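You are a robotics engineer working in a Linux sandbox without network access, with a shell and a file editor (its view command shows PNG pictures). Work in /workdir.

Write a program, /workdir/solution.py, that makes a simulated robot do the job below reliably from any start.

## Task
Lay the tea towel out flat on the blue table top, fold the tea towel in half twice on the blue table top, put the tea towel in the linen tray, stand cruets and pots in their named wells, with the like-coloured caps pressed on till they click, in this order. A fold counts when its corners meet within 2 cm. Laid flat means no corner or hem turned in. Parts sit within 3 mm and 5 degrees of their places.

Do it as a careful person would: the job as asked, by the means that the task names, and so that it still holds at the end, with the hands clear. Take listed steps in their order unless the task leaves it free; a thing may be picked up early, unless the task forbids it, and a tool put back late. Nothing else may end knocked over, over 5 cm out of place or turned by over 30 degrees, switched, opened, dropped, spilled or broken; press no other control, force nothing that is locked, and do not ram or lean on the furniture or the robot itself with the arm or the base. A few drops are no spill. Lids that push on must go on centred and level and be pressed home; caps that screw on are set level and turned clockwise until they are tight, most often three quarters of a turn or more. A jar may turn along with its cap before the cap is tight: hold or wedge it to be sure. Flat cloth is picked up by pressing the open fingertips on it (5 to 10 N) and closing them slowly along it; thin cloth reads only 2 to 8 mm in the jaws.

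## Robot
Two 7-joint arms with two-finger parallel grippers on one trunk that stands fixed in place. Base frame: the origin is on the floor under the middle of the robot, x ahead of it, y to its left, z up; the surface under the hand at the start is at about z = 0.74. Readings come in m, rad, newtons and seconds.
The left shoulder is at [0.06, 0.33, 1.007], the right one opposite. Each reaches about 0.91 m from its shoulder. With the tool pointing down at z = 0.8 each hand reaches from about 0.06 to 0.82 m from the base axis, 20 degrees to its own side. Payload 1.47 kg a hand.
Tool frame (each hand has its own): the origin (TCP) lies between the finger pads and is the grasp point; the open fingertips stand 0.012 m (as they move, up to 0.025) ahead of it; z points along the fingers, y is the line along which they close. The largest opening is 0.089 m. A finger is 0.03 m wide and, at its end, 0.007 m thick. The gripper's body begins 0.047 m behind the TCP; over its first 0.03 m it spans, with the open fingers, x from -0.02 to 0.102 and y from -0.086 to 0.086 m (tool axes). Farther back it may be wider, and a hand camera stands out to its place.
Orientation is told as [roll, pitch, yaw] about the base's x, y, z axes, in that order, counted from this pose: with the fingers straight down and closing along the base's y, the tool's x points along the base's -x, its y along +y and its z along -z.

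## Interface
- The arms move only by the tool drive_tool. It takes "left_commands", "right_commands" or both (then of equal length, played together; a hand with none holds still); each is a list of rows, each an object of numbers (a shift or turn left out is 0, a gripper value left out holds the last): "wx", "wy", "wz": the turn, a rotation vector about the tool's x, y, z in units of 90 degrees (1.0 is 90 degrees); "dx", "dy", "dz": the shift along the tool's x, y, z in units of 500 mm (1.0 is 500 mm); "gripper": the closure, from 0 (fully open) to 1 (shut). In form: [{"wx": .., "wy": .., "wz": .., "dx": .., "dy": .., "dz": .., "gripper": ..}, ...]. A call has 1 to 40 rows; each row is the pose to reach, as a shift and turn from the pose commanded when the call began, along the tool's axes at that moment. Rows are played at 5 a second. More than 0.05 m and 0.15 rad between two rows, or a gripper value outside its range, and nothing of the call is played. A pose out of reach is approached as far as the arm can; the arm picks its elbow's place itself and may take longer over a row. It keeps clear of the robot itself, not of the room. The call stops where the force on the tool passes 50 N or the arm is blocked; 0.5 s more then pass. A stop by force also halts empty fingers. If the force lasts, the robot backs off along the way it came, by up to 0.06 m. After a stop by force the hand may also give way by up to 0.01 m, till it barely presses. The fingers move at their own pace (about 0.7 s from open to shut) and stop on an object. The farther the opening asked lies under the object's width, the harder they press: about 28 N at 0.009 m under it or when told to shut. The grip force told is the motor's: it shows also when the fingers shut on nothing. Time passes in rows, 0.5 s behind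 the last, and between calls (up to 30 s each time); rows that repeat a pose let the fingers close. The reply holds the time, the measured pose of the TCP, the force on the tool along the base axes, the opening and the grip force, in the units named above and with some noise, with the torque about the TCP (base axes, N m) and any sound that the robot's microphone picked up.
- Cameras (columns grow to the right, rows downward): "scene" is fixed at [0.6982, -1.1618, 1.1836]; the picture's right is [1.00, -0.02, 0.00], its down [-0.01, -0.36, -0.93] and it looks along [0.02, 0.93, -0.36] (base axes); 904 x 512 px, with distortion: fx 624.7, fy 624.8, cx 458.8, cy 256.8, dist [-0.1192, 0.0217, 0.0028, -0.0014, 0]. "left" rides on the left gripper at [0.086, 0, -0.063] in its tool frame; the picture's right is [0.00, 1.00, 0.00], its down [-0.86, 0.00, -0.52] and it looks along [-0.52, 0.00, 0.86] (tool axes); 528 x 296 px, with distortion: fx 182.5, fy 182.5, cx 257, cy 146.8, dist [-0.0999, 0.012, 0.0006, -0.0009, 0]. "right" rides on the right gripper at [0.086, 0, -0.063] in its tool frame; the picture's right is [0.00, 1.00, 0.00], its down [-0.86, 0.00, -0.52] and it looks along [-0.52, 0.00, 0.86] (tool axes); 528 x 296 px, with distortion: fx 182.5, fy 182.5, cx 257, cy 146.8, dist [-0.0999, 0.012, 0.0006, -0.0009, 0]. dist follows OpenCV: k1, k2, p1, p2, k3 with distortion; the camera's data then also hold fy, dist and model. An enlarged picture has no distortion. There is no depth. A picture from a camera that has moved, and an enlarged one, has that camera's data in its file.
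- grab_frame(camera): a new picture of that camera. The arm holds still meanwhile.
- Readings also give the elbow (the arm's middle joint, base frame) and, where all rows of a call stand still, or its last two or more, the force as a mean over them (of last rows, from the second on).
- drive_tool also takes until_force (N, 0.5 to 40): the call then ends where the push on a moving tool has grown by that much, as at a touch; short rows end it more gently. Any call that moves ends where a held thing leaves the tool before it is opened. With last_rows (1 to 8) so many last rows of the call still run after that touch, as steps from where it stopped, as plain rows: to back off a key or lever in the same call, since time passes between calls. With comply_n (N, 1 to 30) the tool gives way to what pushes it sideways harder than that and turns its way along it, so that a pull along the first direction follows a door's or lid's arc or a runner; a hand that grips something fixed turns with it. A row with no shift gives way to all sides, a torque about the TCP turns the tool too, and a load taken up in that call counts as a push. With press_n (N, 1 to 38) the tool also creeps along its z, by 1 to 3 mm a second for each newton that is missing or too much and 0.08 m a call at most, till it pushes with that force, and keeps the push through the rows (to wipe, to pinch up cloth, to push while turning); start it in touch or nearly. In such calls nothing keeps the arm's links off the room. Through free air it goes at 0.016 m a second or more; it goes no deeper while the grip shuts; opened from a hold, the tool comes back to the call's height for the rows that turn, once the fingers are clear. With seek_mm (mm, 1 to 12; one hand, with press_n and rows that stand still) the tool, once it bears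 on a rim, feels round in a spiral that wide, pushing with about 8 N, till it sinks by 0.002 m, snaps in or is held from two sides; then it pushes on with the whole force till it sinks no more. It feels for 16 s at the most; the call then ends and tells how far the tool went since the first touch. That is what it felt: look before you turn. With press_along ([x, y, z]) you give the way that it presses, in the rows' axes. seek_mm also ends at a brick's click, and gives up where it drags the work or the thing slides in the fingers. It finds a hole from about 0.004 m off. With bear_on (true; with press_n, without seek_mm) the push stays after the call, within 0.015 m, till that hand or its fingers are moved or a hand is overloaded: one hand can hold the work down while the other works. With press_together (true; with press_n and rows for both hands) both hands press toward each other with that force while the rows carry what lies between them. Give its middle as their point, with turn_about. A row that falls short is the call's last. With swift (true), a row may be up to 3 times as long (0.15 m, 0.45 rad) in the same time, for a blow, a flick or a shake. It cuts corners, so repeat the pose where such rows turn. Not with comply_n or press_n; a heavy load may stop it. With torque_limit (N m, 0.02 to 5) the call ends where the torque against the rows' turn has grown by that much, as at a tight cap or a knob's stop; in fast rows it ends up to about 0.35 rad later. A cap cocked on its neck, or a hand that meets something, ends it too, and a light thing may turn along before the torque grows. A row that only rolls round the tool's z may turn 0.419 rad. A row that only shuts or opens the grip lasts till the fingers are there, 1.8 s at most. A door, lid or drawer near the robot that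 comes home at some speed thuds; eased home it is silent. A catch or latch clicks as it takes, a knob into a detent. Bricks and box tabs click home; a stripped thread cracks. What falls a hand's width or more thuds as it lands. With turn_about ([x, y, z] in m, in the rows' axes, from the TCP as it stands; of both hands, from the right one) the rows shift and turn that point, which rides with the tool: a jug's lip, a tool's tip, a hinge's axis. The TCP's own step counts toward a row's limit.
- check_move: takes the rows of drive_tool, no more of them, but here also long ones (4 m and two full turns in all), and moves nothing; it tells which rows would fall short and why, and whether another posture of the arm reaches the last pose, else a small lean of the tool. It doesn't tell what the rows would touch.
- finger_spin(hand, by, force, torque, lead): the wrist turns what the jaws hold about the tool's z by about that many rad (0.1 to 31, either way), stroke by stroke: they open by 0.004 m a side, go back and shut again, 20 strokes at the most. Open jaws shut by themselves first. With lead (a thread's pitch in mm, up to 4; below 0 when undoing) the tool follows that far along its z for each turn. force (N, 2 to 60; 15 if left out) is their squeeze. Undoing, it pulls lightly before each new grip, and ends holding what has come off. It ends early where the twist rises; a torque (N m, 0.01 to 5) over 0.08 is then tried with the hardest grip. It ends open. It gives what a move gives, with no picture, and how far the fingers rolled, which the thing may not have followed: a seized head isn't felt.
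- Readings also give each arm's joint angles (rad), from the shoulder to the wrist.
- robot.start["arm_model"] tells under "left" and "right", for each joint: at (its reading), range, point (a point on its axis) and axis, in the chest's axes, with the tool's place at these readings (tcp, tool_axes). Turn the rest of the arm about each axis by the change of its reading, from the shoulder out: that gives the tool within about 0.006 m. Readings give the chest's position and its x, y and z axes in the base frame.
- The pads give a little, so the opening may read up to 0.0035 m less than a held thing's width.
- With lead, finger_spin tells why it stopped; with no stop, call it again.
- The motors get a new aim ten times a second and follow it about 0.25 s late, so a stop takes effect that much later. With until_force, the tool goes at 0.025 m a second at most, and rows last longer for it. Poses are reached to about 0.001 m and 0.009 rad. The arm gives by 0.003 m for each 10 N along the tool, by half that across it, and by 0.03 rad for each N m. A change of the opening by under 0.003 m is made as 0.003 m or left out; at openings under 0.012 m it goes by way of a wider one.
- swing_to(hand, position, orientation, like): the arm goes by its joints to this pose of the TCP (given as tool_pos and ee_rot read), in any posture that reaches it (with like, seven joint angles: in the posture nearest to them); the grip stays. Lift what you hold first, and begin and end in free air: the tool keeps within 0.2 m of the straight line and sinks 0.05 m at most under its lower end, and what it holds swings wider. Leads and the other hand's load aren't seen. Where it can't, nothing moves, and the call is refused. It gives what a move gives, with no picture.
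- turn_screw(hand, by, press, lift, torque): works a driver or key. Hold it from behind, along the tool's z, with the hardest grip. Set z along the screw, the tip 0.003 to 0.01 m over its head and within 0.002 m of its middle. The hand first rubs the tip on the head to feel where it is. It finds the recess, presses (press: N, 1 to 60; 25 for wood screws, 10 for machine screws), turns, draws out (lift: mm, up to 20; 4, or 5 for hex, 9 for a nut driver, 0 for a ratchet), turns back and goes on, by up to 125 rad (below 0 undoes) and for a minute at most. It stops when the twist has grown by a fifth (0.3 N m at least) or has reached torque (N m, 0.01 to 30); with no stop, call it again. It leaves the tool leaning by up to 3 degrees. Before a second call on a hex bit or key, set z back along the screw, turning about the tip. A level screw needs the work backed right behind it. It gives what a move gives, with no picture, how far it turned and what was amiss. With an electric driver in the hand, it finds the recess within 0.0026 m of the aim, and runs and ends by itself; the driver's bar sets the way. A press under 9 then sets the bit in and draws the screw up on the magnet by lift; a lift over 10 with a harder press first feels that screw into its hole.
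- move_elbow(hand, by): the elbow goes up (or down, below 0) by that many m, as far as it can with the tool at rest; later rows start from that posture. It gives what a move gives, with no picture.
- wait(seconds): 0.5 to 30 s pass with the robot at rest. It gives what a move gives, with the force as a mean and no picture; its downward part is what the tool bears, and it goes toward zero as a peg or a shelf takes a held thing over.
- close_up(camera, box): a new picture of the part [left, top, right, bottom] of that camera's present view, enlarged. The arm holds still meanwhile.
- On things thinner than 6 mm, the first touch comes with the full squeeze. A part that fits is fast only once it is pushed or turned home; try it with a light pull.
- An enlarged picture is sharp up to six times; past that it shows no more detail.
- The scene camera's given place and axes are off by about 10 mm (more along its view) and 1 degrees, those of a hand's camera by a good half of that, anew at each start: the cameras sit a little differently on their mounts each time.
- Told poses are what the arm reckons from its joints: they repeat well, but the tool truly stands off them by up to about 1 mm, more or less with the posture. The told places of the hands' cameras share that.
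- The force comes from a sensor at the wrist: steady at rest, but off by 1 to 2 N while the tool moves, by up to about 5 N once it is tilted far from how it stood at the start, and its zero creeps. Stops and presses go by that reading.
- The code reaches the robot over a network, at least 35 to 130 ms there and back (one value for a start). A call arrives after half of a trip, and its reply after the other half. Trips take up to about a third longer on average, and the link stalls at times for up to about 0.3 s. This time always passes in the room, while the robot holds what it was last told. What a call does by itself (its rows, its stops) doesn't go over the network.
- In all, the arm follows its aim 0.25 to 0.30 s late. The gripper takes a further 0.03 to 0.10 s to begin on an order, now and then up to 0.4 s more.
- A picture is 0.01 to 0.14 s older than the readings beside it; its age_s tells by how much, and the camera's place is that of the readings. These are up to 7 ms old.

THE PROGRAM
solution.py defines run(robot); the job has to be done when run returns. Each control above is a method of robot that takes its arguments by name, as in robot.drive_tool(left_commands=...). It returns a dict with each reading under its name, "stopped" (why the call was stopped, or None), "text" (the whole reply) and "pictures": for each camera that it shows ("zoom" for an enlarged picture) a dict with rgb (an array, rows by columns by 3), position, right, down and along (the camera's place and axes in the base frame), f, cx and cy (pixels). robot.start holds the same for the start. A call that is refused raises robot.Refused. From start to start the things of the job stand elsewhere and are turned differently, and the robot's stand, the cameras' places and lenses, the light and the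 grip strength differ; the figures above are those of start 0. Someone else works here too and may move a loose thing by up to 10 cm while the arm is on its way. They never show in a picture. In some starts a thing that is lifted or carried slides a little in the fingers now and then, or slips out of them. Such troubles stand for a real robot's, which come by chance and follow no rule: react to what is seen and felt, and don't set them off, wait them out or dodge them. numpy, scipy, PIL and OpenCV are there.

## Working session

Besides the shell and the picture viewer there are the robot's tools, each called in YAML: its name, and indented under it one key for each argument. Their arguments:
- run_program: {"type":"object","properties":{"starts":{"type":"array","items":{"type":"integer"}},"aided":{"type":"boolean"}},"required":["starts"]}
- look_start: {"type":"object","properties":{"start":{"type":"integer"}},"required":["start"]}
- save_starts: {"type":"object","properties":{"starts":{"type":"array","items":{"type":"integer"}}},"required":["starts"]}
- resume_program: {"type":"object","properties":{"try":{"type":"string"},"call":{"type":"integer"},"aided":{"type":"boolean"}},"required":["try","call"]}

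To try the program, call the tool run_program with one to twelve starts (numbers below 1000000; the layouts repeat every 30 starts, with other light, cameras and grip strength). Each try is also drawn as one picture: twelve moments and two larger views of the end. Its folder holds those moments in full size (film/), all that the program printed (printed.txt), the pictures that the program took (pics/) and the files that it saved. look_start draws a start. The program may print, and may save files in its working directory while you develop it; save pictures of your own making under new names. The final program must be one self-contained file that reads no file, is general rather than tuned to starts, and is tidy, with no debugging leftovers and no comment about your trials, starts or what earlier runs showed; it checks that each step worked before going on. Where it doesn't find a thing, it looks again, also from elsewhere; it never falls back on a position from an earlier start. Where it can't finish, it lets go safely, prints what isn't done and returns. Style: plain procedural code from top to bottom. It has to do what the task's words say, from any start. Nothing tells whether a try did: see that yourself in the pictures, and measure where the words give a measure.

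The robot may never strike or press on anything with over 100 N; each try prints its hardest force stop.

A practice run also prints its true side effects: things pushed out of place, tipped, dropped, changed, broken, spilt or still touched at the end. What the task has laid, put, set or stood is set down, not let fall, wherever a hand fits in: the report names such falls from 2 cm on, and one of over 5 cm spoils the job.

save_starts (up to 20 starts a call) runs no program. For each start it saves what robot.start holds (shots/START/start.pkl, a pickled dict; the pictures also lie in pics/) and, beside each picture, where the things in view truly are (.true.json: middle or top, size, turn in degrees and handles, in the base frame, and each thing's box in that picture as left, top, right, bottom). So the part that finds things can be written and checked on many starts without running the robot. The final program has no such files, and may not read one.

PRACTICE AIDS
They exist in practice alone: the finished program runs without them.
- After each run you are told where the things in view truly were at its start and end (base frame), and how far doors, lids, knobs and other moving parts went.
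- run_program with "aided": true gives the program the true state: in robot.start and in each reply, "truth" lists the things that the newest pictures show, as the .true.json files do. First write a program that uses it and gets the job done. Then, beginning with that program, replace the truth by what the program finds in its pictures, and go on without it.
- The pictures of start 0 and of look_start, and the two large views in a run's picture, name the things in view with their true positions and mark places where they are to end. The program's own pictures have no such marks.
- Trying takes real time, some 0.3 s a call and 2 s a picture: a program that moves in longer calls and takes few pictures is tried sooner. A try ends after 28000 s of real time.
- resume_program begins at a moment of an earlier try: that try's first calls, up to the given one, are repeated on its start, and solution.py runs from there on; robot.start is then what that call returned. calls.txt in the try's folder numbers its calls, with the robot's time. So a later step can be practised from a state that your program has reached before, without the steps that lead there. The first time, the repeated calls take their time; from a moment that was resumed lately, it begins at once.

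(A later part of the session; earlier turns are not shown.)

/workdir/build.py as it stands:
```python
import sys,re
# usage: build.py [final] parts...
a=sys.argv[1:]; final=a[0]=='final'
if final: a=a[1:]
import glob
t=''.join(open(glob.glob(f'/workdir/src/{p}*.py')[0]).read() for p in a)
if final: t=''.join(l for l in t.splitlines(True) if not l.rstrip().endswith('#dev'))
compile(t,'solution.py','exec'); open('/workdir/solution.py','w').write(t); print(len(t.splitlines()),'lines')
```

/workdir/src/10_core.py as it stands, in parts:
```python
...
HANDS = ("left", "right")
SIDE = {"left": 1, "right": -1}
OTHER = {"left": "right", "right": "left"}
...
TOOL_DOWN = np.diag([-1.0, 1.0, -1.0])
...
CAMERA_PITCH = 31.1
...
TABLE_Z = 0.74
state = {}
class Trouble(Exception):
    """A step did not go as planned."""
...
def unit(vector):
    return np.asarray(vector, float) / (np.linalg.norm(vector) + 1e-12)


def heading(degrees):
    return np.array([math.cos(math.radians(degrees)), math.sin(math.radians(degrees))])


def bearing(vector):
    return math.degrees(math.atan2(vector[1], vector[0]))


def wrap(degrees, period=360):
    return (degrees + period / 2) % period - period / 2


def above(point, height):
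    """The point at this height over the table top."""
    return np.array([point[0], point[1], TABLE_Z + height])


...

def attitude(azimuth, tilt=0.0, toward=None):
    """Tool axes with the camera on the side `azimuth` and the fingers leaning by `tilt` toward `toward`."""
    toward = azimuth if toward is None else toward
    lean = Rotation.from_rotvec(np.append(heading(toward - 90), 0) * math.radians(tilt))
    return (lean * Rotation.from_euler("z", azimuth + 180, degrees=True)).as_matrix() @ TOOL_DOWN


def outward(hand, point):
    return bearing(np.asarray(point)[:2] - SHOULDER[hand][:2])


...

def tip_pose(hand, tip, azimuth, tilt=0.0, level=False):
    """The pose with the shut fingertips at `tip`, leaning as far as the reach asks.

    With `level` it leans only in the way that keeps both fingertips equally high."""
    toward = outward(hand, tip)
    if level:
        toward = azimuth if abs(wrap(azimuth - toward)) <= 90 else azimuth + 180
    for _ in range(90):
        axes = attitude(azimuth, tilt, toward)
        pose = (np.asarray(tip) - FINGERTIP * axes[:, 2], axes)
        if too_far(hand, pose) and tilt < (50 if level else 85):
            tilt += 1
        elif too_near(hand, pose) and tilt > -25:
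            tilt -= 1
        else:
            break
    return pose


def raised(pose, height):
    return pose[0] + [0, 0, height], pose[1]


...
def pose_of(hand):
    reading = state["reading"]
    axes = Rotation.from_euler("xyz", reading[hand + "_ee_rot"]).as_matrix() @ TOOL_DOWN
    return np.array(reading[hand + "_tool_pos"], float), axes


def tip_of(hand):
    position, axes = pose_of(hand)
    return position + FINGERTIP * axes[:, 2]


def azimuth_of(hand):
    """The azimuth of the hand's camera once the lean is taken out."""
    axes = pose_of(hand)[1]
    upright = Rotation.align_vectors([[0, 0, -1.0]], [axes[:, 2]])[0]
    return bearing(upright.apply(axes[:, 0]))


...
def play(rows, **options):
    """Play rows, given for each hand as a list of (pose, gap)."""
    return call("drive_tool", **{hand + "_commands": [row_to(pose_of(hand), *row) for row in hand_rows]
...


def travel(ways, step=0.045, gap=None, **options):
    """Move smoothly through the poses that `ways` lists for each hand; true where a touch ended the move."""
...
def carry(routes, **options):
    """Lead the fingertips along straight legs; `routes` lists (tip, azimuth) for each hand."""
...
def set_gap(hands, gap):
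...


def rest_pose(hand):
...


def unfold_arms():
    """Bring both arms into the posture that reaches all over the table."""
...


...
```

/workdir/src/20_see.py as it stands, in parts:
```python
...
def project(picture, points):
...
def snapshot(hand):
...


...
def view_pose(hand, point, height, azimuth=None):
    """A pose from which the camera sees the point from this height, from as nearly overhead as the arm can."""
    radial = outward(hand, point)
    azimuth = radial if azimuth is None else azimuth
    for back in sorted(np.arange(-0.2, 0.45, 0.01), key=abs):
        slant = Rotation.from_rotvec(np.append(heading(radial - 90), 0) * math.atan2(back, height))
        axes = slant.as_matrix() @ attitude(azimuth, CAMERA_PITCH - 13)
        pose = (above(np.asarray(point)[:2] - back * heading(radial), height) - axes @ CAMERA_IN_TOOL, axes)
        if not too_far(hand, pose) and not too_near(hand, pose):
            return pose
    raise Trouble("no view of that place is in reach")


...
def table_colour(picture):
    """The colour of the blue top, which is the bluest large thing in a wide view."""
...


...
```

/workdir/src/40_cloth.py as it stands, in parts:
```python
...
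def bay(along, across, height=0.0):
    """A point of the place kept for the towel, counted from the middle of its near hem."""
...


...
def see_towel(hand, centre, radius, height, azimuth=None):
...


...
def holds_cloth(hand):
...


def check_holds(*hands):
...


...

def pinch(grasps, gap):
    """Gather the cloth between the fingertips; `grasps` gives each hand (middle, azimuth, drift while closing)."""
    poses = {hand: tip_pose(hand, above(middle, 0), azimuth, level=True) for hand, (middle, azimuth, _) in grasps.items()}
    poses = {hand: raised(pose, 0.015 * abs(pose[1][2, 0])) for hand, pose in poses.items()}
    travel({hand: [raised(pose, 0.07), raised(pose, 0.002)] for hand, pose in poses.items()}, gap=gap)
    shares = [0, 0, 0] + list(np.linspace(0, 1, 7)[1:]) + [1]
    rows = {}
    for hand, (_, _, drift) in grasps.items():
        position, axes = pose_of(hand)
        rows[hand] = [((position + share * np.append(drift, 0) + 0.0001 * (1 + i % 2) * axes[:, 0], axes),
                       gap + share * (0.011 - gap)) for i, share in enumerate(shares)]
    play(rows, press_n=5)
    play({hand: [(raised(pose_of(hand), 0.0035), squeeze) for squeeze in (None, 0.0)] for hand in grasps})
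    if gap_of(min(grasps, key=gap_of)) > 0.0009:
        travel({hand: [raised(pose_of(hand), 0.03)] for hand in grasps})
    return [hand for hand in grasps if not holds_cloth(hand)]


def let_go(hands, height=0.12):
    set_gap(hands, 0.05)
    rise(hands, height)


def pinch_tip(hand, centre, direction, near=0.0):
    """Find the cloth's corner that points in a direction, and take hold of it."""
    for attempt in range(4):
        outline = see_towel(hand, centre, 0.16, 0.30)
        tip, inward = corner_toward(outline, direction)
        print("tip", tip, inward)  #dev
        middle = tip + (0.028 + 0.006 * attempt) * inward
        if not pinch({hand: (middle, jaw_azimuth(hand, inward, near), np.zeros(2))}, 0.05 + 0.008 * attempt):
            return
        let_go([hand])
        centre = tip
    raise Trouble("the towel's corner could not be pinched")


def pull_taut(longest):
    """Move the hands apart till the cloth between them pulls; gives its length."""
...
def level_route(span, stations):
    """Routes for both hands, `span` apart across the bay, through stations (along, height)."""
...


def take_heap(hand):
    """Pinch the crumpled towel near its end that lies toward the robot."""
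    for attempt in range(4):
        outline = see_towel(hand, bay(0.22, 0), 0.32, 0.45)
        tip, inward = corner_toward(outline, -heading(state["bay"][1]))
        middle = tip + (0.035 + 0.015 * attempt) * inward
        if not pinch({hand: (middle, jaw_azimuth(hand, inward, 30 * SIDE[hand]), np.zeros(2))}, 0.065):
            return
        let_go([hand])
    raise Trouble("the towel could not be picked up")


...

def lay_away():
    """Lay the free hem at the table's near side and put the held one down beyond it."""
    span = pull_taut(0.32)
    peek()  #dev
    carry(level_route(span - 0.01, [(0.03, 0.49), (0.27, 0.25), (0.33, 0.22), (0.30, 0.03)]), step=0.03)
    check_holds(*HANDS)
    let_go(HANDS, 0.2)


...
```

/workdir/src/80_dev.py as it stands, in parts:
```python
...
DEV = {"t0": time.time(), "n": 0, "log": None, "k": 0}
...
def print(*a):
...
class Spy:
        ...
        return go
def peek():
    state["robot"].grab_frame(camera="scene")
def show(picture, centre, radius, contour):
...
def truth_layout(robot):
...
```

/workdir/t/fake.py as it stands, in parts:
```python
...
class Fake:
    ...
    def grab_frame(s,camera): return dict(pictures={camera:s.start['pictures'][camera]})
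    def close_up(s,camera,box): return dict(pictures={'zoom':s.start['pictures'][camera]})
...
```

View /workdir/v.png

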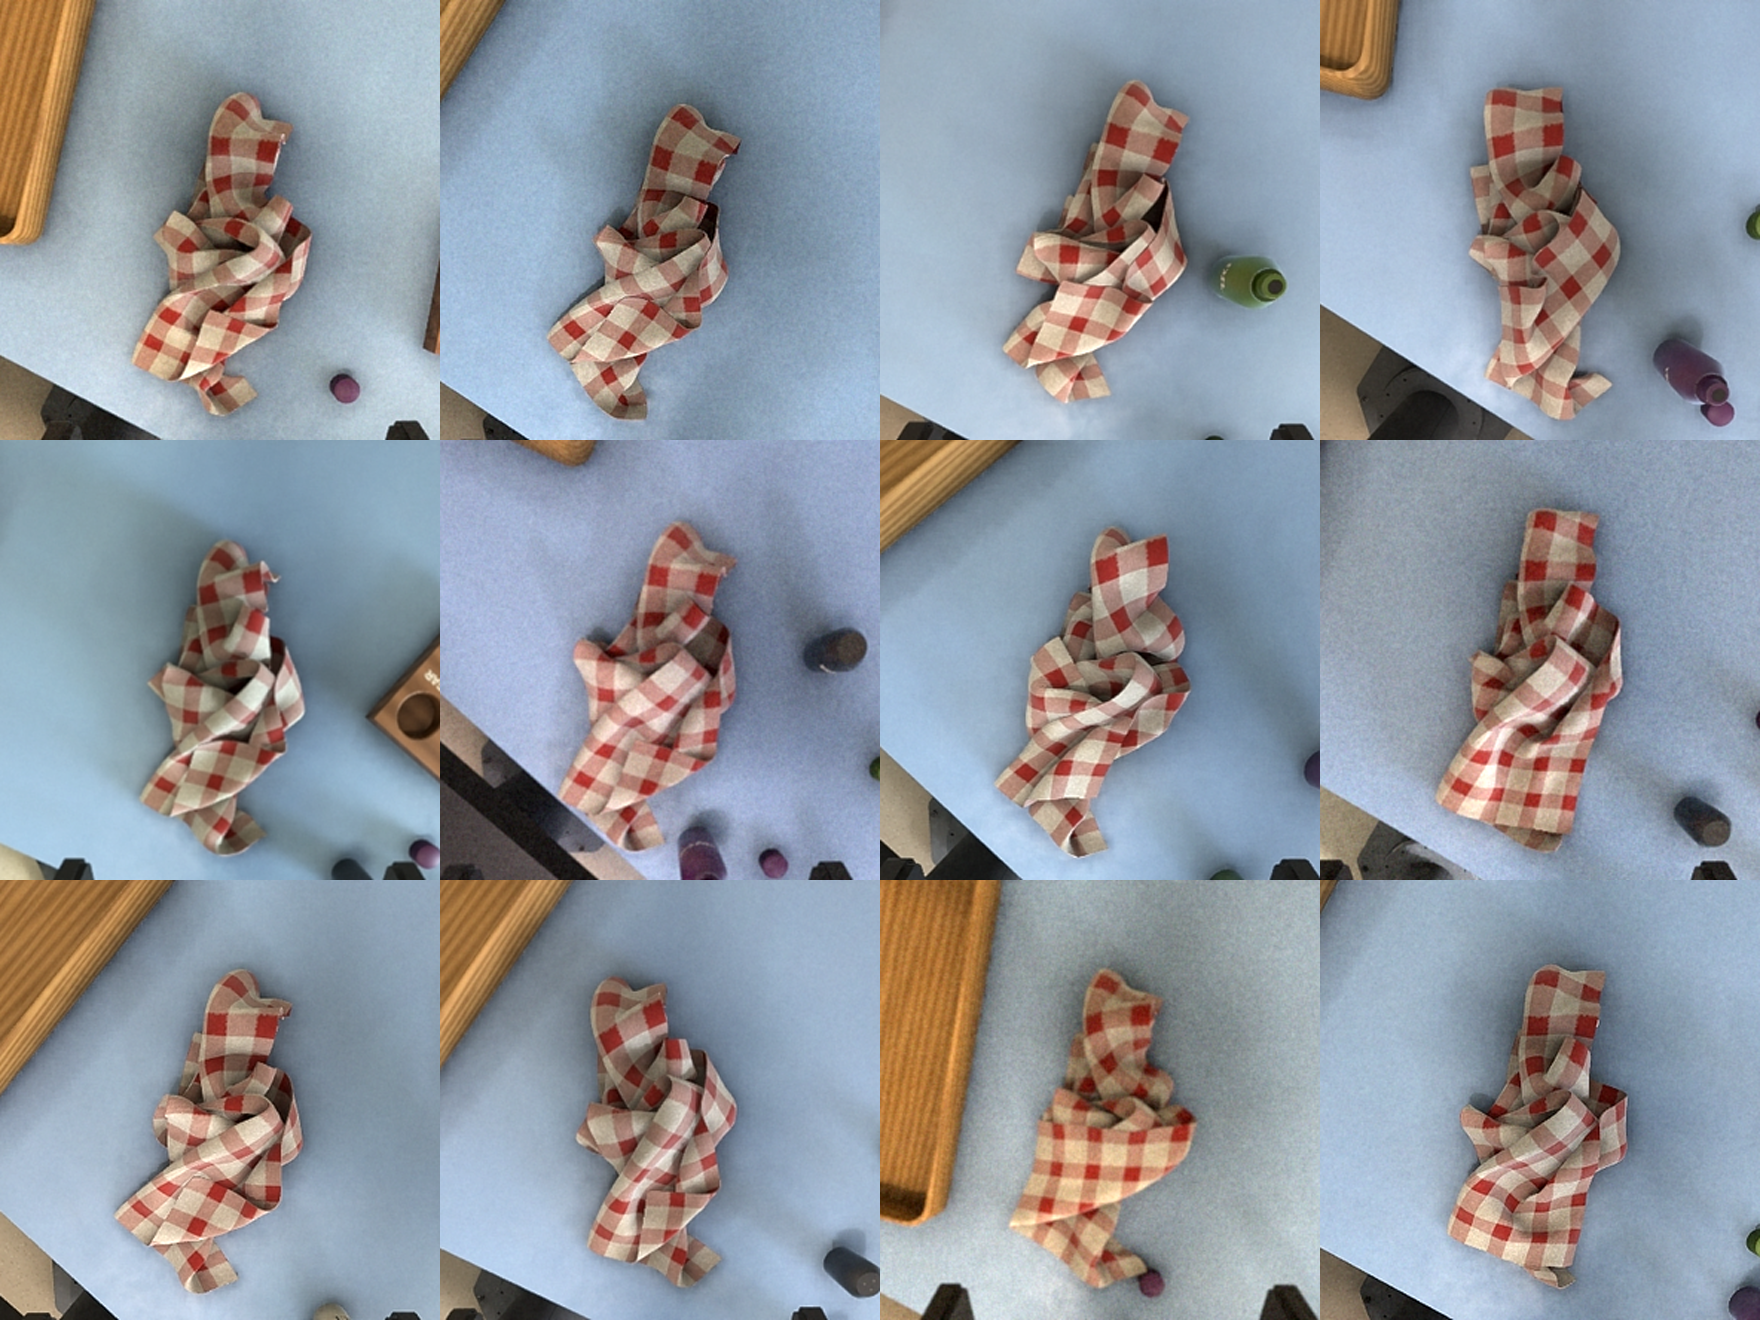

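```bash
cd /workdir && python3 - <<'E'
import re
s=open('src/10_core.py').read()
s=s.replace('''def tip_pose(hand, tip, azimuth, tilt=0.0, level=False):
    """The pose with the shut fingertips at `tip`, leaning as far as the reach asks.

    With `level` it leans only in the way that keeps both fingertips equally high."""
    toward = outward(hand, tip)
    if level:
        toward = azimuth if abs(wrap(azimuth - toward)) <= 90 else azimuth + 180
    for _ in range(90):
        axes = attitude(azimuth, tilt, toward)
''','''def tip_pose(hand, tip, azimuth, inward=0.0, level=False):
    """The pose with the shut fingertips at `tip`, leaning outward as far as the reach asks.

    `inward` points the fingers toward the other hand. With `level` both fingertips stay equally high."""
    toward, tilt = outward(hand, tip), 0
    if level:
        toward = azimuth if abs(wrap(azimuth - toward)) <= 90 else azimuth + 180
    for _ in range(90):
        axes = lean(tilt, toward) @ lean(inward, -90 * SIDE[hand]) @ attitude(azimuth)
''')
s=s.replace('''def attitude(azimuth, tilt=0.0, toward=None):
    """Tool axes with the camera on the side `azimuth` and the fingers leaning by `tilt` toward `toward`."""
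    toward = azimuth if toward is None else toward
    lean = Rotation.from_rotvec(np.append(heading(toward - 90), 0) * math.radians(tilt))
    return (lean * Rotation.from_euler("z", azimuth + 180, degrees=True)).as_matrix() @ TOOL_DOWN
''','''def lean(tilt, toward):
    """The turn that swings downward fingers by `tilt` toward an azimuth."""
    return Rotation.from_rotvec(np.append(heading(toward - 90), 0) * math.radians(tilt)).as_matrix()


def attitude(azimuth, tilt=0.0):
    """Tool axes with the camera on the side `azimuth` and the fingers leaning that way by `tilt`."""
    return lean(tilt, azimuth) @ Rotation.from_euler("z", azimuth + 180, degrees=True).as_matrix() @ TOOL_DOWN
''')
open('src/10_core.py','w').write(s)
s=open('src/20_see.py').read()
s=s.replace('''        slant = Rotation.from_rotvec(np.append(heading(radial - 90), 0) * math.atan2(back, height))
        axes = slant.as_matrix() @ attitude(azimuth, CAMERA_PITCH - 13)
''','''        axes = lean(math.degrees(math.atan2(back, height)), radial) @ attitude(azimuth, CAMERA_PITCH - 13)
''')
open('src/20_see.py','w').write(s)
s=open('src/40_cloth.py').read()
a=s.index('def pinch(grasps'); b=s.index('def let_go')
s=s[:a]+'''def squeeze(hands, gap, lift=0.0):
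    """Ask for an opening, in rows that stir the hand a little so that they do not wait for the fingers."""
    play({hand: [(raised(pose_of(hand), lift + 0.0001 * (1 + i % 2)), gap if i or not lift else None) for i in range(4)]
          for hand in hands})


def close_lightly(hands, lift=0.0):
    """Close on cloth no harder than it takes to carry it, as a hard squeeze mats its layers together."""
    for gap in (0.0042, 0.0004):
        if hands:
            squeeze(hands, gap, lift)
        hands, lift = [hand for hand in hands if state["reading"][hand + "_grip_force"] < 3], 0.0


def pinch(grasps, gap):
    """Gather the cloth between the fingertips; `grasps` gives each hand (middle, azimuth, drift while closing)."""
    poses = {hand: tip_pose(hand, above(middle, 0), azimuth, level=True) for hand, (middle, azimuth, _) in grasps.items()}
    poses = {hand: raised(pose, 0.015 * abs(pose[1][2, 0])) for hand, pose in poses.items()}
    travel({hand: [raised(pose, 0.07), raised(pose, 0.002)] for hand, pose in poses.items()}, gap=gap)
    shares = [0, 0, 0] + list(np.linspace(0, 1, 7)[1:]) + [1]
    rows = {}
    for hand, (_, _, drift) in grasps.items():
        position, axes = pose_of(hand)
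        rows[hand] = [((position + share * np.append(drift, 0) + 0.0001 * (1 + i % 2) * axes[:, 0], axes),
                       gap + share * (0.011 - gap)) for i, share in enumerate(shares)]
    play(rows, press_n=5)
    close_lightly(list(grasps), 0.0035)
    return [hand for hand in grasps if not holds_cloth(hand)]


'''+s[b:]
a=s.index('def take_heap'); b=s.index('def lay_away')
s=s[:a]+'''def take_heap(hand, variant):
    """Pinch the crumpled towel where a piece of it sticks out."""
    yaw = state["bay"][1]
    for attempt in range(4):
        outline = see_towel(hand, bay(0.22, 0), 0.25, 0.42)
        if variant == 2:
            middle = outline.mean(axis=0)
            pose = tip_pose(hand, above(middle, 0.018 - 0.005 * attempt), 30, level=True)
            travel({hand: [raised(pose, 0.1), pose]}, gap=0.05)
            close_lightly([hand])
            if holds_cloth(hand):
                return
        else:
            tip = outline[np.argmax(outline @ heading(yaw + (-130 if variant == 1 else 0)))]
            near = outline[np.linalg.norm(outline - tip, axis=1) < 0.04].mean(axis=0)
            neck = unit(outline[np.linalg.norm(outline - tip, axis=1) < 0.10].mean(axis=0) - near)
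            middle = near + (0.004 + 0.008 * attempt) * neck
            print("grasp", tip, middle, neck)  #dev
            if not pinch({hand: (middle, 30 + wrap(bearing(neck) - 30, 180), np.zeros(2))}, 0.065):
                return
        let_go([hand])
    raise Trouble("the towel could not be picked up")


def take_lowest_corner(holder):
    """Hang the towel from one hand, trail its lowest corner on the table and pinch that with the other."""
    taker, side, yaw = OTHER[holder], SIDE[holder], state["bay"][1]
    start, end = bay(0.0, -0.10 * side), bay(0.44, 0.20 * side)
    way = unit((end - start)[:2])
    travel({taker: [rest_pose(taker)]})
    carry({holder: [(above(tip_of(holder), max(0.2, tip_of(holder)[2] - TABLE_Z)), azimuth_of(holder)), (above(start, 0.58), yaw)]})
    peek(start)  #dev
    carry({holder: [(above(end[:2] - 0.12 * way, 0.25), yaw), (above(end, 0.24), yaw)]}, step=0.04)
    check_holds(holder)
    pinch_tip(taker, start[:2] + 0.15 * way, -way, yaw + 30 * SIDE[taker])


def take_opposite_corners(variant):
    take_heap("right", variant)
    holder = "right"
    for turn in range(3):
        take_lowest_corner(holder)
        span = min(np.linalg.norm(tip_of("left") - tip_of("right")) - 0.01, 0.44)
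        carry({hand: [(bay(0.2, SIDE[hand] * span / 2, 0.30), state["bay"][1])] for hand in HANDS})
        span = pull_taut(0.56)
        if span > 0.455 and turn:
            return span, OTHER[holder]
        carry(level_route(0.26, [(0.2, 0.16)]))
        set_gap([holder], 0.06)
        holder = OTHER[holder]
    raise Trouble("the towel's opposite corners were not found")


def take_short_side(span, keeper):
    """From two opposite corners, lay the other two on the table and change one hand over to the keeper's neighbour."""
    changer, side, yaw = OTHER[keeper], SIDE[keeper], state["bay"][1]
    carry(level_route(span - 0.015, [(0.27, 0.30), (0.10, 0.13), (0.04, 0.11)]), step=0.03)
    travel({keeper: [tip_pose(keeper, tip_of(keeper), yaw, 25)], changer: [tip_pose(changer, bay(0.04, -0.13 * side, 0.05), yaw)]})
    let_go([changer], 0.2)
    pinch_tip(changer, bay(0.2, 0.0), heading(yaw + 35 * side), yaw - 90 * side)
    carry({keeper: [(bay(0.08, 0.16 * side, 0.22), yaw), (bay(0.08, 0.10 * side, 0.52), yaw + 45 * side)],
           changer: [(bay(0.12, -0.04 * side, 0.22), yaw - 90 * side), (bay(0.08, -0.10 * side, 0.52), yaw - 100 * side)]})


'''+s[b:]
s=s.replace("see_towel(hand, centre, 0.16, 0.30)","see_towel(hand, centre, 0.2, 0.32)")
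open('src/40_cloth.py','w').write(s)
s=open('src/80_dev.py').read()
s=s.replace('''def peek():
    state["robot"].grab_frame(camera="scene")''','''def peek(at=None):
    pic = dict(state["robot"].start["pictures"]["scene"], hand="scene"); state["mount"]["scene"] = np.zeros(6)
    u = project(pic, above(bay(0.2, 0) if at is None else at, 0))
    state["robot"].close_up(camera="scene", box=[int(u[0] - 220), int(max(0, u[1] - 230)), int(u[0] + 220), int(max(0, u[1] - 230) + 250)])''')
open('src/80_dev.py','w').write(s)
E
cat > src/90_exp.py <<'E'
def run(robot):
    state.update(robot=Spy(robot), reading=robot.start, mount={hand: np.zeros(6) for hand in HANDS})
    truth_layout(robot)
    unfold_arms()
    state["lens"] = {hand: snapshot(hand) for hand in HANDS}
    state["blue"] = {hand: table_colour(state["lens"][hand]) for hand in HANDS}
    variant = {4: 1, 25: 1, 9: 1, 11: 2, 27: 2, 0: 2, 7: 3, 1: 3, 17: 3}.get(DEV["id"], 1)
    yaw = state["bay"][1]
    try:
        print("VARIANT", variant)
        take_short_side(*take_opposite_corners(variant))
        lay_away()
        travel({"right": [rest_pose("right")]})
        see_towel("left", bay(0.2, 0), 0.3, 0.45, yaw - 20)
    except (Trouble, robot.Refused) as trouble:
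        print("TROUBLE", trouble)
        peek()
E
python3 build.py 10 20 40 80 90 && python3 t/fake.py 4 25 9 11 27 0 7 1 17; cat > lg.py <<'E'
import sys,re,glob
# lg.py regex run-glob [width]
w=int(sys.argv[3]) if len(sys.argv)>3 else 150
for d in sorted(glob.glob('runs/'+sys.argv[2])):
    print('#',d[5:])
    for l in open(d+'/log.txt'):
        if re.search(sys.argv[1],l):
            l=re.sub(r'STOP stopped in row \d+ \((\w)\w+ hand\): the force on the tool changed.*?( C\[|$)',r'TOUCH\1\2',l.rstrip()); l=re.sub(r'<\w+','',l)
            print(' ',l[:w])
E
```

```text
658 lines
FAR left [ 0.726 -0.103  0.874] 0.6586256615512422
FAR left [ 0.752 -0.119  0.862] 0.6997733274496659
FAR left [ 0.778 -0.136  0.851] 0.74307325748967
FAR left [ 0.803 -0.152  0.839] 0.7882736508313226
FAR left [ 0.807 -0.154  0.801] 0.7953572659821726
FAR left [ 0.807 -0.154  0.78 ] 0.7967942853778295
FAR left [ 0.807 -0.154  0.77 ] 0.7977074336568223
FAR left [ 0.807 -0.154  0.77 ] 0.7977002997854977
FAR left [ 0.807 -0.154  0.77 ] 0.7976931772998092
FAR left [ 0.807 -0.154  0.77 ] 0.7977002997854977
FAR left [ 0.807 -0.154  0.77 ] 0.7976931772998092
FAR left [ 0.807 -0.154  0.77 ] 0.7977002997854977
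FAR left [ 0.807 -0.154  0.77 ] 0.7976931772998092
FAR left [ 0.807 -0.154  0.77 ] 0.7977002997854977
FAR left [ 0.807 -0.154  0.77 ] 0.7976931772998092
FAR left [ 0.807 -0.154  0.77 ] 0.7977002997854977
FAR left [ 0.807 -0.154  0.77 ] 0.7976931772998092
FAR left [ 0.807 -0.154  0.773] 0.7973652006552989
FAR left [ 0.807 -0.154  0.773] 0.7973563084757462
FAR left [ 0.807 -0.154  0.773] 0.7973652006552989
FAR left [ 0.807 -0.154  0.773] 0.7973563084757462
FAR left [ 0.807 -0.154  0.774] 0.7973474281001751
FAR left [ 0.807 -0.154  0.774] 0.7973385595289686
FAR left [ 0.807 -0.154  0.774] 0.7973474281001751
FAR left [ 0.807 -0.154  0.774] 0.7973385595289686
FAR left [ 0.801 -0.149  0.778] 0.7835808871485299
FAR left [ 0.79  -0.14   0.786] 0.7562554039661388
FAR left [ 0.779 -0.131  0.794] 0.7293469437991152
FAR left [ 0.767 -0.122  0.802] 0.7030414893968625
FAR left [ 0.756 -0.113  0.81 ] 0.6775088468800778
FAR left [ 0.745 -0.104  0.818] 0.6528983587188094
4 bay (np.float64(0.04513127816966685), array([0.36, 0.  ]), 0) (0.3350000000000001, -0.5950000000000001) t 100.49999999999999 []
FAR left [ 0.717 -0.062  0.871] 0.6442803898546369
FAR left [ 0.742 -0.074  0.86 ] 0.6844116074014045
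FAR left [ 0.768 -0.086  0.85 ] 0.7263586832635743
FAR left [ 0.793 -0.099  0.839] 0.7698619923903939
FAR left [ 0.796 -0.1    0.801] 0.7767453777680676
FAR left [ 0.796 -0.1    0.78 ] 0.7781150979072969
FAR left [ 0.796 -0.1    0.77 ] 0.779000352885128
FAR left [ 0.796 -0.1    0.77 ] 0.7789865613741774
FAR left [ 0.796 -0.1    0.77 ] 0.7789727813367693
FAR left [ 0.796 -0.1    0.77 ] 0.7789865613741774
FAR left [ 0.796 -0.1    0.77 ] 0.7789727813367693
FAR left [ 0.796 -0.1    0.77 ] 0.7789865613741774
FAR left [ 0.796 -0.1    0.77 ] 0.7789727813367693
FAR left [ 0.796 -0.1    0.77 ] 0.7789865613741774
FAR left [ 0.796 -0.1    0.77 ] 0.7789727813367693
FAR left [ 0.796 -0.1    0.77 ] 0.7789865613741774
FAR left [ 0.796 -0.1    0.77 ] 0.7789727813367693
FAR left [ 0.796 -0.1    0.773] 0.7786548120744833
FAR left [ 0.796 -0.1    0.773] 0.7786462031610321
FAR left [ 0.796 -0.1    0.773] 0.7786548120744833
FAR left [ 0.796 -0.1    0.773] 0.7786462031610321
FAR left [ 0.796 -0.1    0.774] 0.7786376063370688
FAR left [ 0.796 -0.1    0.774] 0.7786290216029701
FAR left [ 0.796 -0.1    0.774] 0.7786376063370688
FAR left [ 0.796 -0.1    0.774] 0.7786290216029701
FAR left [ 0.79  -0.096  0.778] 0.7660624283441312
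FAR left [ 0.778 -0.089  0.786] 0.7410376840830716
FAR left [ 0.765 -0.081  0.795] 0.7162827384524995
FAR left [ 0.753 -0.074  0.803] 0.6919391922235009
FAR left [ 0.741 -0.066  0.812] 0.6681364595659615
FAR left [ 0.729 -0.059  0.82 ] 0.6449894861900233
25 bay (np.float64(0.03694505102619492), array([ 0.332, -0.01 ]), 8) (0.28500000000000003, -0.545) t 100.69999999999997 []
FAR left [ 0.725 -0.139  0.898] 0.6646993726862905
FAR left [ 0.751 -0.156  0.886] 0.7013126497792432
FAR left [ 0.776 -0.172  0.874] 0.7405067812675942
FAR left [ 0.802 -0.188  0.863] 0.7820734541400348
FAR left [ 0.827 -0.205  0.851] 0.8257829271542684
FAR left [ 0.852 -0.221  0.839] 0.8713819648373551
FAR left [ 0.857 -0.224  0.802] 0.8801805196452734
FAR left [ 0.857 -0.224  0.78 ] 0.8814927457714463
FAR left [ 0.857 -0.224  0.77 ] 0.8823347900302159
FAR left [ 0.857 -0.224  0.77 ] 0.8823273370614549
FAR left [ 0.857 -0.224  0.77 ] 0.8823198944689369
FAR left [ 0.857 -0.224  0.77 ] 0.8823273370614549
FAR left [ 0.857 -0.224  0.77 ] 0.8823198944689369
FAR left [ 0.857 -0.224  0.77 ] 0.8823273370614549
FAR left [ 0.857 -0.224  0.77 ] 0.8823198944689369
FAR left [ 0.857 -0.224  0.77 ] 0.8823273370614549
FAR left [ 0.857 -0.224  0.77 ] 0.8823198944689369
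FAR left [ 0.857 -0.224  0.77 ] 0.8823273370614549
FAR left [ 0.857 -0.224  0.77 ] 0.8823198944689369
FAR left [ 0.857 -0.224  0.773] 0.8820241667606169
FAR left [ 0.857 -0.224  0.773] 0.8820161507141215
FAR left [ 0.857 -0.224  0.773] 0.8820241667606169
FAR left [ 0.857 -0.224  0.773] 0.8820161507141215
FAR left [ 0.857 -0.224  0.774] 0.8820081454070494
FAR left [ 0.857 -0.224  0.774] 0.8820001508396841
FAR left [ 0.857 -0.224  0.774] 0.8820081454070494
FAR left [ 0.857 -0.224  0.774] 0.8820001508396841
FAR left [ 0.853 -0.221  0.775] 0.8636421152323599
FAR left [ 0.845 -0.215  0.778] 0.8276789392302331
FAR left [ 0.838 -0.209  0.781] 0.7932315760028171
FAR left [ 0.83  -0.203  0.784] 0.7609360891781519
FAR left [ 0.822 -0.196  0.787] 0.7314390347293339
FAR left [ 0.815 -0.19   0.79 ] 0.7053726318275543
FAR left [ 0.807 -0.184  0.793] 0.6833187905868334
FAR left [ 0.799 -0.178  0.797] 0.6657612250276329
FAR left [ 0.792 -0.172  0.8  ] 0.6530216037825775
FAR left [ 0.784 -0.166  0.803] 0.6451353042609751
FAR left [ 0.776 -0.16   0.806] 0.6410556389555452
9 bay (np.float64(0.012999999999931362), array([ 0.41, -0.07]), 0) (0.385, -0.5950000000000001) t 101.69999999999999 []
FAR left [ 0.767 -0.079  0.878] 0.6714867695566582
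FAR left [ 0.795 -0.096  0.865] 0.714303608217555
FAR left [ 0.823 -0.113  0.853] 0.7596813127901382
FAR left [ 0.851 -0.13   0.84 ] 0.8073478812664263
FAR left [ 0.857 -0.134  0.802] 0.817839549835956
FAR left [ 0.857 -0.134  0.78 ] 0.8193291731515515
FAR left [ 0.857 -0.134  0.77 ] 0.8202790420423735
FAR left [ 0.857 -0.134  0.77 ] 0.8202756381760058
FAR left [ 0.857 -0.134  0.77 ] 0.8202722454488196
FAR left [ 0.857 -0.134  0.77 ] 0.8202756381760058
FAR left [ 0.857 -0.134  0.77 ] 0.8202722454488196
FAR left [ 0.857 -0.134  0.77 ] 0.8202756381760058
FAR left [ 0.857 -0.134  0.77 ] 0.8202722454488196
FAR left [ 0.857 -0.134  0.77 ] 0.8202756381760058
FAR left [ 0.857 -0.134  0.77 ] 0.8202722454488196
FAR left [ 0.857 -0.134  0.77 ] 0.8202756381760058
FAR left [ 0.857 -0.134  0.77 ] 0.8202722454488196
FAR left [ 0.857 -0.134  0.773] 0.819943789056965
FAR left [ 0.857 -0.134  0.773] 0.8199348777444442
FAR left [ 0.857 -0.134  0.773] 0.819943789056965
FAR left [ 0.857 -0.134  0.773] 0.8199348777444442
FAR left [ 0.857 -0.134  0.774] 0.8199259779218541
FAR left [ 0.857 -0.134  0.774] 0.819917089589564
FAR left [ 0.857 -0.134  0.774] 0.8199259779218541
FAR left [ 0.857 -0.134  0.774] 0.819917089589564
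FAR left [ 0.851 -0.129  0.777] 0.804614128511734
FAR left [ 0.84  -0.121  0.785] 0.77426635120793
FAR left [ 0.829 -0.112  0.792] 0.7444890928443938
FAR left [ 0.817 -0.103  0.799] 0.71554356109973
FAR left [ 0.806 -0.094  0.807] 0.6876714701070932
FAR left [ 0.795 -0.085  0.814] 0.6610850733475555
FAR left [ 0.784 -0.077  0.821] 0.635956042304393
11 bay (np.float64(0.05393281843287006), array([0.41, 0.02]), 0) (0.385, -0.545) t 97.19999999999999 []
FAR left [ 0.717 -0.125  0.904] 0.6424362803743691
FAR left [ 0.743 -0.144  0.891] 0.6795965662846293
FAR left [ 0.77  -0.163  0.878] 0.7197744735094588
FAR left [ 0.797 -0.182  0.866] 0.7627452692521838
FAR left [ 0.824 -0.201  0.853] 0.8082670673732888
FAR left [ 0.851 -0.221  0.84 ] 0.8560740199875759
FAR left [ 0.856 -0.225  0.803] 0.8672535306403353
FAR left [ 0.856 -0.225  0.781] 0.8686698186343448
FAR left [ 0.856 -0.225  0.77 ] 0.8695758726450409
FAR left [ 0.856 -0.224  0.77 ] 0.869572751058437
FAR left [ 0.856 -0.224  0.77 ] 0.8695696400328781
FAR left [ 0.856 -0.224  0.77 ] 0.869572751058437
FAR left [ 0.856 -0.224  0.77 ] 0.8695696400328781
FAR left [ 0.856 -0.224  0.77 ] 0.869572751058437
FAR left [ 0.856 -0.224  0.77 ] 0.8695696400328781
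FAR left [ 0.856 -0.224  0.77 ] 0.869572751058437
FAR left [ 0.856 -0.224  0.77 ] 0.8695696400328781
FAR left [ 0.856 -0.224  0.77 ] 0.869572751058437
FAR left [ 0.856 -0.224  0.77 ] 0.8695696400328781
FAR left [ 0.856 -0.224  0.773] 0.869259144885465
FAR left [ 0.856 -0.224  0.773] 0.8692507211872389
FAR left [ 0.856 -0.224  0.773] 0.869259144885465
FAR left [ 0.856 -0.224  0.773] 0.8692507211872389
FAR left [ 0.856 -0.224  0.774] 0.8692423083669044
FAR left [ 0.856 -0.224  0.774] 0.8692339064247737
FAR left [ 0.856 -0.224  0.774] 0.8692423083669044
FAR left [ 0.856 -0.224  0.774] 0.8692339064247737
FAR left [ 0.852 -0.221  0.775] 0.8511723664717713
FAR left [ 0.845 -0.215  0.778] 0.8159817867807723
FAR left [ 0.837 -0.208  0.781] 0.7825376631636723
FAR left [ 0.83  -0.201  0.785] 0.751458776634176
FAR left [ 0.822 -0.195  0.788] 0.7233642594508525
FAR left [ 0.815 -0.188  0.791] 0.6988460180780206
FAR left [ 0.807 -0.182  0.794] 0.6784304641188942
FAR left [ 0.8   -0.175  0.797] 0.6625284023210547
FAR left [ 0.792 -0.168  0.8  ] 0.6513625297278656
FAR left [ 0.785 -0.162  0.803] 0.6447671092844092
FAR left [ 0.777 -0.155  0.807] 0.6401677690444235
27 bay (np.float64(0.009062806019545617), array([ 0.421, -0.04 ]), -4) (0.385, -0.5950000000000001) t 98.59999999999998 []
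FAR left [ 0.739 -0.1    0.891] 0.6538696072413998
FAR left [ 0.767 -0.117  0.878] 0.694445226688612
FAR left [ 0.794 -0.135  0.866] 0.7378627089297902
FAR left [ 0.822 -0.152  0.853] 0.7838571454560227
FAR left [ 0.85  -0.17   0.841] 0.8321389447078262
FAR left [ 0.857 -0.174  0.803] 0.8448870985730891
FAR left [ 0.857 -0.174  0.781] 0.846326362507001
FAR left [ 0.857 -0.174  0.77 ] 0.8472572201863882
FAR left [ 0.857 -0.174  0.77 ] 0.8472519462787002
FAR left [ 0.857 -0.174  0.77 ] 0.8472466831696728
FAR left [ 0.857 -0.174  0.77 ] 0.8472519462787002
FAR left [ 0.857 -0.174  0.77 ] 0.8472466831696728
FAR left [ 0.857 -0.174  0.77 ] 0.8472519462787002
FAR left [ 0.857 -0.174  0.77 ] 0.8472466831696728
FAR left [ 0.857 -0.174  0.77 ] 0.8472519462787002
FAR left [ 0.857 -0.174  0.77 ] 0.8472466831696728
FAR left [ 0.857 -0.174  0.77 ] 0.8472519462787002
FAR left [ 0.857 -0.174  0.77 ] 0.8472466831696728
FAR left [ 0.857 -0.174  0.773] 0.8469333209900216
FAR left [ 0.857 -0.174  0.773] 0.8469248227135442
FAR left [ 0.857 -0.174  0.773] 0.8469333209900216
FAR left [ 0.857 -0.174  0.773] 0.8469248227135442
FAR left [ 0.857 -0.174  0.774] 0.8469163355887622
FAR left [ 0.857 -0.174  0.774] 0.846907859616004
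FAR left [ 0.857 -0.174  0.774] 0.8469163355887622
FAR left [ 0.857 -0.174  0.774] 0.846907859616004
FAR left [ 0.851 -0.169  0.777] 0.8306268809645483
FAR left [ 0.841 -0.161  0.783] 0.7982974510587253
FAR left [ 0.83  -0.153  0.79 ] 0.7665604190838105
FAR left [ 0.82  -0.145  0.797] 0.7357522806392904
FAR left [ 0.809 -0.136  0.803] 0.7061982241803255
FAR left [ 0.799 -0.128  0.81 ] 0.6781988765840964
FAR left [ 0.788 -0.12   0.816] 0.6520121052017683
0 bay (np.float64(-0.0043247012739580475), array([ 0.41, -0.02]), 0) (0.385, -0.5950000000000001) t 97.19999999999999 []
FAR right [ 0.8   -0.03   0.934] 0.6479166979824482
FAR right [ 0.823 -0.038  0.915] 0.6691816278804247
FAR right [ 0.846 -0.045  0.896] 0.6933548191891755
FAR right [ 0.869 -0.053  0.878] 0.7202527296639811
FAR right [ 0.893 -0.06   0.859] 0.7496696668770012
FAR right [ 0.916 -0.068  0.84 ] 0.781378205965765
FAR right [ 0.919 -0.069  0.802] 0.7879418551583536
FAR right [ 0.919 -0.069  0.78 ] 0.7894965878936192
FAR right [ 0.919 -0.069  0.77 ] 0.7904778035378434
FAR right [ 0.919 -0.069  0.77 ] 0.7904761255816678
FAR right [ 0.919 -0.069  0.77 ] 0.7904744591542304
FAR right [ 0.919 -0.069  0.77 ] 0.7904761255816678
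FAR right [ 0.919 -0.069  0.77 ] 0.7904744591542304
FAR right [ 0.919 -0.069  0.77 ] 0.7904761255816678
FAR right [ 0.919 -0.069  0.77 ] 0.7904744591542304
FAR right [ 0.919 -0.069  0.77 ] 0.7904761255816678
FAR right [ 0.919 -0.069  0.77 ] 0.7904744591542304
FAR right [ 0.919 -0.069  0.77 ] 0.7904761255816678
FAR right [ 0.919 -0.069  0.77 ] 0.7904744591542304
FAR right [ 0.919 -0.069  0.773] 0.7901290102055011
FAR right [ 0.919 -0.069  0.773] 0.7901196342395762
FAR right [ 0.919 -0.069  0.773] 0.7901290102055011
FAR right [ 0.919 -0.069  0.773] 0.7901196342395762
FAR right [ 0.919 -0.069  0.774] 0.7901102701621837
FAR right [ 0.919 -0.069  0.774] 0.7901009179737439
FAR right [ 0.919 -0.069  0.774] 0.7901102701621837
FAR right [ 0.919 -0.069  0.774] 0.7901009179737439
FAR right [ 0.919 -0.07   0.777] 0.7748999827852389
FAR right [ 0.917 -0.073  0.784] 0.7459378302293262
FAR right [ 0.916 -0.075  0.792] 0.7194219047593732
FAR right [ 0.915 -0.077  0.799] 0.6959861208526352
FAR right [ 0.914 -0.079  0.806] 0.6762391784292746
FAR right [ 0.912 -0.081  0.813] 0.660724748860328
FAR right [ 0.911 -0.083  0.821] 0.649873584794886
FAR right [ 0.91  -0.085  0.828] 0.6439490477620683
FAR right [ 0.909 -0.087  0.835] 0.6429633375780488
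FAR right [ 0.907 -0.09   0.842] 0.646182556386884
FAR right [ 0.906 -0.092  0.85 ] 0.6438152943908744
FAR right [ 0.906 -0.092  0.888] 0.6397120659008941
FAR right [ 0.906 -0.092  0.932] 0.6392325041269441
FAR left [ 0.789 -0.024  0.89 ] 0.6532510783233928
FAR left [ 0.818 -0.041  0.877] 0.6921919722076993
FAR left [ 0.846 -0.058  0.865] 0.7338525319859796
FAR left [ 0.875 -0.075  0.852] 0.7780172578931368
FAR left [ 0.904 -0.092  0.839] 0.8244571246936774
FAR left [ 0.907 -0.094  0.801] 0.8309211513226846
FAR left [ 0.907 -0.094  0.78 ] 0.8324051159215117
FAR left [ 0.907 -0.094  0.77 ] 0.833328957248784
FAR left [ 0.907 -0.094  0.77 ] 0.8333300979568512
FAR left [ 0.907 -0.094  0.77 ] 0.8333312496483501
FAR left [ 0.907 -0.094  0.77 ] 0.8333300979568512
FAR left [ 0.907 -0.094  0.77 ] 0.8333312496483501
FAR left [ 0.907 -0.094  0.77 ] 0.8333300979568512
FAR left [ 0.907 -0.094  0.77 ] 0.8333312496483501
FAR left [ 0.907 -0.094  0.77 ] 0.8333300979568512
FAR left [ 0.907 -0.094  0.77 ] 0.8333312496483501
FAR left [ 0.907 -0.094  0.77 ] 0.8333300979568512
FAR left [ 0.907 -0.094  0.77 ] 0.8333312496483501
FAR left [ 0.907 -0.094  0.773] 0.8329964250876911
FAR left [ 0.907 -0.094  0.773] 0.8329873335534195
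FAR left [ 0.907 -0.094  0.773] 0.8329964250876911
FAR left [ 0.907 -0.094  0.773] 0.8329873335534195
FAR left [ 0.907 -0.094  0.774] 0.8329782533292105
FAR left [ 0.907 -0.094  0.774] 0.8329691844154364
FAR left [ 0.907 -0.094  0.774] 0.8329782533292105
FAR left [ 0.907 -0.094  0.774] 0.8329691844154364
FAR left [ 0.901 -0.089  0.777] 0.8162564297045991
FAR left [ 0.89  -0.081  0.784] 0.7833113646285671
FAR left [ 0.878 -0.072  0.791] 0.7513143459373208
FAR left [ 0.867 -0.063  0.798] 0.7206233399036782
FAR left [ 0.855 -0.055  0.804] 0.6915700256589663
FAR left [ 0.844 -0.046  0.811] 0.664439092710007
FAR left [ 0.832 -0.037  0.818] 0.639440621925231
7 bay (np.float64(0.04699999999986064), array([0.46, 0.06]), 0) (0.43500000000000005, -0.49500000000000005) t 104.69999999999999 []
FAR right [ 0.773 -0.009  0.916] 0.6399132734190915
FAR right [ 0.796 -0.016  0.897] 0.6638549094109362
FAR right [ 0.819 -0.023  0.879] 0.6906194382818661
FAR right [ 0.842 -0.03   0.86 ] 0.7199698981359651
FAR right [ 0.864 -0.038  0.842] 0.7516440992661517
FAR right [ 0.869 -0.039  0.803] 0.7599744074883628
FAR right [ 0.869 -0.039  0.781] 0.761555863520212
FAR right [ 0.869 -0.039  0.77 ] 0.7625737088621403
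FAR right [ 0.869 -0.039  0.77 ] 0.7625679349766189
FAR right [ 0.869 -0.039  0.77 ] 0.7625621729726584
FAR right [ 0.869 -0.039  0.77 ] 0.7625679349766189
FAR right [ 0.869 -0.039  0.77 ] 0.7625621729726584
FAR right [ 0.869 -0.039  0.77 ] 0.7625679349766189
FAR right [ 0.869 -0.039  0.77 ] 0.7625621729726584
FAR right [ 0.869 -0.039  0.77 ] 0.7625679349766189
FAR right [ 0.869 -0.039  0.77 ] 0.7625621729726584
FAR right [ 0.869 -0.039  0.77 ] 0.7625679349766189
FAR right [ 0.869 -0.039  0.77 ] 0.7625621729726584
FAR right [ 0.869 -0.039  0.773] 0.762215340151569
FAR right [ 0.869 -0.039  0.773] 0.762205933457462
FAR right [ 0.869 -0.039  0.773] 0.762215340151569
FAR right [ 0.869 -0.039  0.773] 0.762205933457462
FAR right [ 0.869 -0.039  0.774] 0.7621965390691051
FAR right [ 0.869 -0.039  0.774] 0.762187156986943
FAR right [ 0.869 -0.039  0.774] 0.7621965390691051
FAR right [ 0.869 -0.039  0.774] 0.762187156986943
FAR right [ 0.869 -0.041  0.78 ] 0.7486710831578848
FAR right [ 0.868 -0.044  0.792] 0.7227712983674207
FAR right [ 0.867 -0.047  0.804] 0.6987031070870826
FAR right [ 0.866 -0.049  0.816] 0.6768218196475225
FAR right [ 0.865 -0.052  0.828] 0.6574259186852061
FAR right [ 0.864 -0.055  0.84 ] 0.6407282322703058
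FAR left [ 0.787 -0.023  0.869] 0.6623481588882338
FAR left [ 0.818 -0.041  0.855] 0.7096592227494665
FAR left [ 0.849 -0.06   0.841] 0.7597455091128356
FAR left [ 0.857 -0.064  0.803] 0.7729732315317533
FAR left [ 0.857 -0.064  0.781] 0.7746372587321018
FAR left [ 0.857 -0.064  0.77 ] 0.7756969316309081
FAR left [ 0.857 -0.064  0.77 ] 0.7756970833820578
FAR left [ 0.857 -0.064  0.77 ] 0.7756972468608376
FAR left [ 0.857 -0.064  0.77 ] 0.7756970833820578
FAR left [ 0.857 -0.064  0.77 ] 0.7756972468608376
FAR left [ 0.857 -0.064  0.77 ] 0.7756970833820578
FAR left [ 0.857 -0.064  0.77 ] 0.7756972468608376
FAR left [ 0.857 -0.064  0.77 ] 0.7756970833820578
FAR left [ 0.857 -0.064  0.77 ] 0.7756972468608376
FAR left [ 0.857 -0.064  0.77 ] 0.7756970833820578
FAR left [ 0.857 -0.064  0.77 ] 0.7756972468608376
FAR left [ 0.857 -0.064  0.773] 0.7753402119119602
FAR left [ 0.857 -0.064  0.773] 0.7753305178934616
FAR left [ 0.857 -0.064  0.773] 0.7753402119119602
FAR left [ 0.857 -0.064  0.773] 0.7753305178934616
FAR left [ 0.857 -0.064  0.774] 0.7753208359682905
FAR left [ 0.857 -0.064  0.774] 0.7753111661369013
FAR left [ 0.857 -0.064  0.774] 0.7753208359682905
FAR left [ 0.857 -0.064  0.774] 0.7753111661369013
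FAR left [ 0.851 -0.059  0.778] 0.7616442675915753
FAR left [ 0.838 -0.049  0.786] 0.7347565187748585
FAR left [ 0.826 -0.04   0.795] 0.7086200807051766
FAR left [ 0.814 -0.03   0.804] 0.6834035038434988
FAR left [ 0.802 -0.021  0.812] 0.6592495002420548
FAR left [ 0.789 -0.011  0.821] 0.6362720386066214
1 bay (np.float64(0.062038876995204224), array([0.41, 0.09]), 0) (0.385, -0.49500000000000005) t 103.3 []
FAR right [ 0.839 -0.139  0.862] 0.6642595374773089
FAR right [ 0.864 -0.147  0.842] 0.6979835563113707
FAR right [ 0.869 -0.149  0.803] 0.707304250008037
FAR right [ 0.869 -0.149  0.781] 0.7091400460363917
FAR right [ 0.869 -0.149  0.77 ] 0.7103019138871701
FAR right [ 0.869 -0.149  0.77 ] 0.7103032305106045
FAR right [ 0.869 -0.149  0.77 ] 0.7103045598268918
FAR right [ 0.869 -0.149  0.77 ] 0.7103032305106045
FAR right [ 0.869 -0.149  0.77 ] 0.7103045598268918
FAR right [ 0.869 -0.149  0.77 ] 0.7103032305106045
FAR right [ 0.869 -0.149  0.77 ] 0.7103045598268918
FAR right [ 0.869 -0.149  0.77 ] 0.7103032305106045
FAR right [ 0.869 -0.149  0.77 ] 0.7103045598268918
FAR right [ 0.869 -0.149  0.77 ] 0.7103032305106045
FAR right [ 0.869 -0.149  0.77 ] 0.7103045598268918
FAR right [ 0.869 -0.149  0.773] 0.7099110855832264
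FAR right [ 0.869 -0.149  0.773] 0.7099003982070132
FAR right [ 0.869 -0.149  0.773] 0.7099110855832264
FAR right [ 0.869 -0.149  0.773] 0.7099003982070132
FAR right [ 0.869 -0.149  0.774] 0.7098897239445848
FAR right [ 0.869 -0.149  0.774] 0.7098790627965363
FAR right [ 0.869 -0.149  0.774] 0.7098897239445848
FAR right [ 0.869 -0.149  0.774] 0.7098790627965363
FAR right [ 0.869 -0.151  0.781] 0.6989470828345974
FAR right [ 0.868 -0.154  0.796] 0.6786247897949164
FAR right [ 0.868 -0.157  0.81 ] 0.6605218440784787
FAR right [ 0.867 -0.16   0.825] 0.6447715217055651
FAR left [ 0.739 -0.1    0.891] 0.6538696072413998
FAR left [ 0.767 -0.117  0.878] 0.694445226688612
FAR left [ 0.794 -0.135  0.866] 0.7378627089297902
FAR left [ 0.822 -0.152  0.853] 0.7838571454560227
FAR left [ 0.85  -0.17   0.841] 0.8321389447078262
FAR left [ 0.857 -0.174  0.803] 0.8448870985730891
FAR left [ 0.857 -0.174  0.781] 0.846326362507001
FAR left [ 0.857 -0.174  0.77 ] 0.8472572201863882
FAR left [ 0.857 -0.174  0.77 ] 0.8472519462787002
FAR left [ 0.857 -0.174  0.77 ] 0.8472466831696728
FAR left [ 0.857 -0.174  0.77 ] 0.8472519462787002
FAR left [ 0.857 -0.174  0.77 ] 0.8472466831696728
FAR left [ 0.857 -0.174  0.77 ] 0.8472519462787002
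FAR left [ 0.857 -0.174  0.77 ] 0.8472466831696728
FAR left [ 0.857 -0.174  0.77 ] 0.8472519462787002
FAR left [ 0.857 -0.174  0.77 ] 0.8472466831696728
FAR left [ 0.857 -0.174  0.77 ] 0.8472519462787002
FAR left [ 0.857 -0.174  0.77 ] 0.8472466831696728
FAR left [ 0.857 -0.174  0.773] 0.8469333209900216
FAR left [ 0.857 -0.174  0.773] 0.8469248227135442
FAR left [ 0.857 -0.174  0.773] 0.8469333209900216
FAR left [ 0.857 -0.174  0.773] 0.8469248227135442
FAR left [ 0.857 -0.174  0.774] 0.8469163355887622
FAR left [ 0.857 -0.174  0.774] 0.846907859616004
FAR left [ 0.857 -0.174  0.774] 0.8469163355887622
FAR left [ 0.857 -0.174  0.774] 0.846907859616004
FAR left [ 0.851 -0.169  0.777] 0.8306268809645483
FAR left [ 0.841 -0.161  0.783] 0.7982974510587253
FAR left [ 0.83  -0.153  0.79 ] 0.7665604190838105
FAR left [ 0.82  -0.145  0.797] 0.7357522806392904
FAR left [ 0.809 -0.136  0.803] 0.7061982241803255
FAR left [ 0.799 -0.128  0.81 ] 0.6781988765840964
FAR left [ 0.788 -0.12   0.816] 0.6520121052017683
17 bay (np.float64(0.0004891812853071798), array([ 0.41, -0.02]), 0) (0.385, -0.5950000000000001) t 102.69999999999999 []
```

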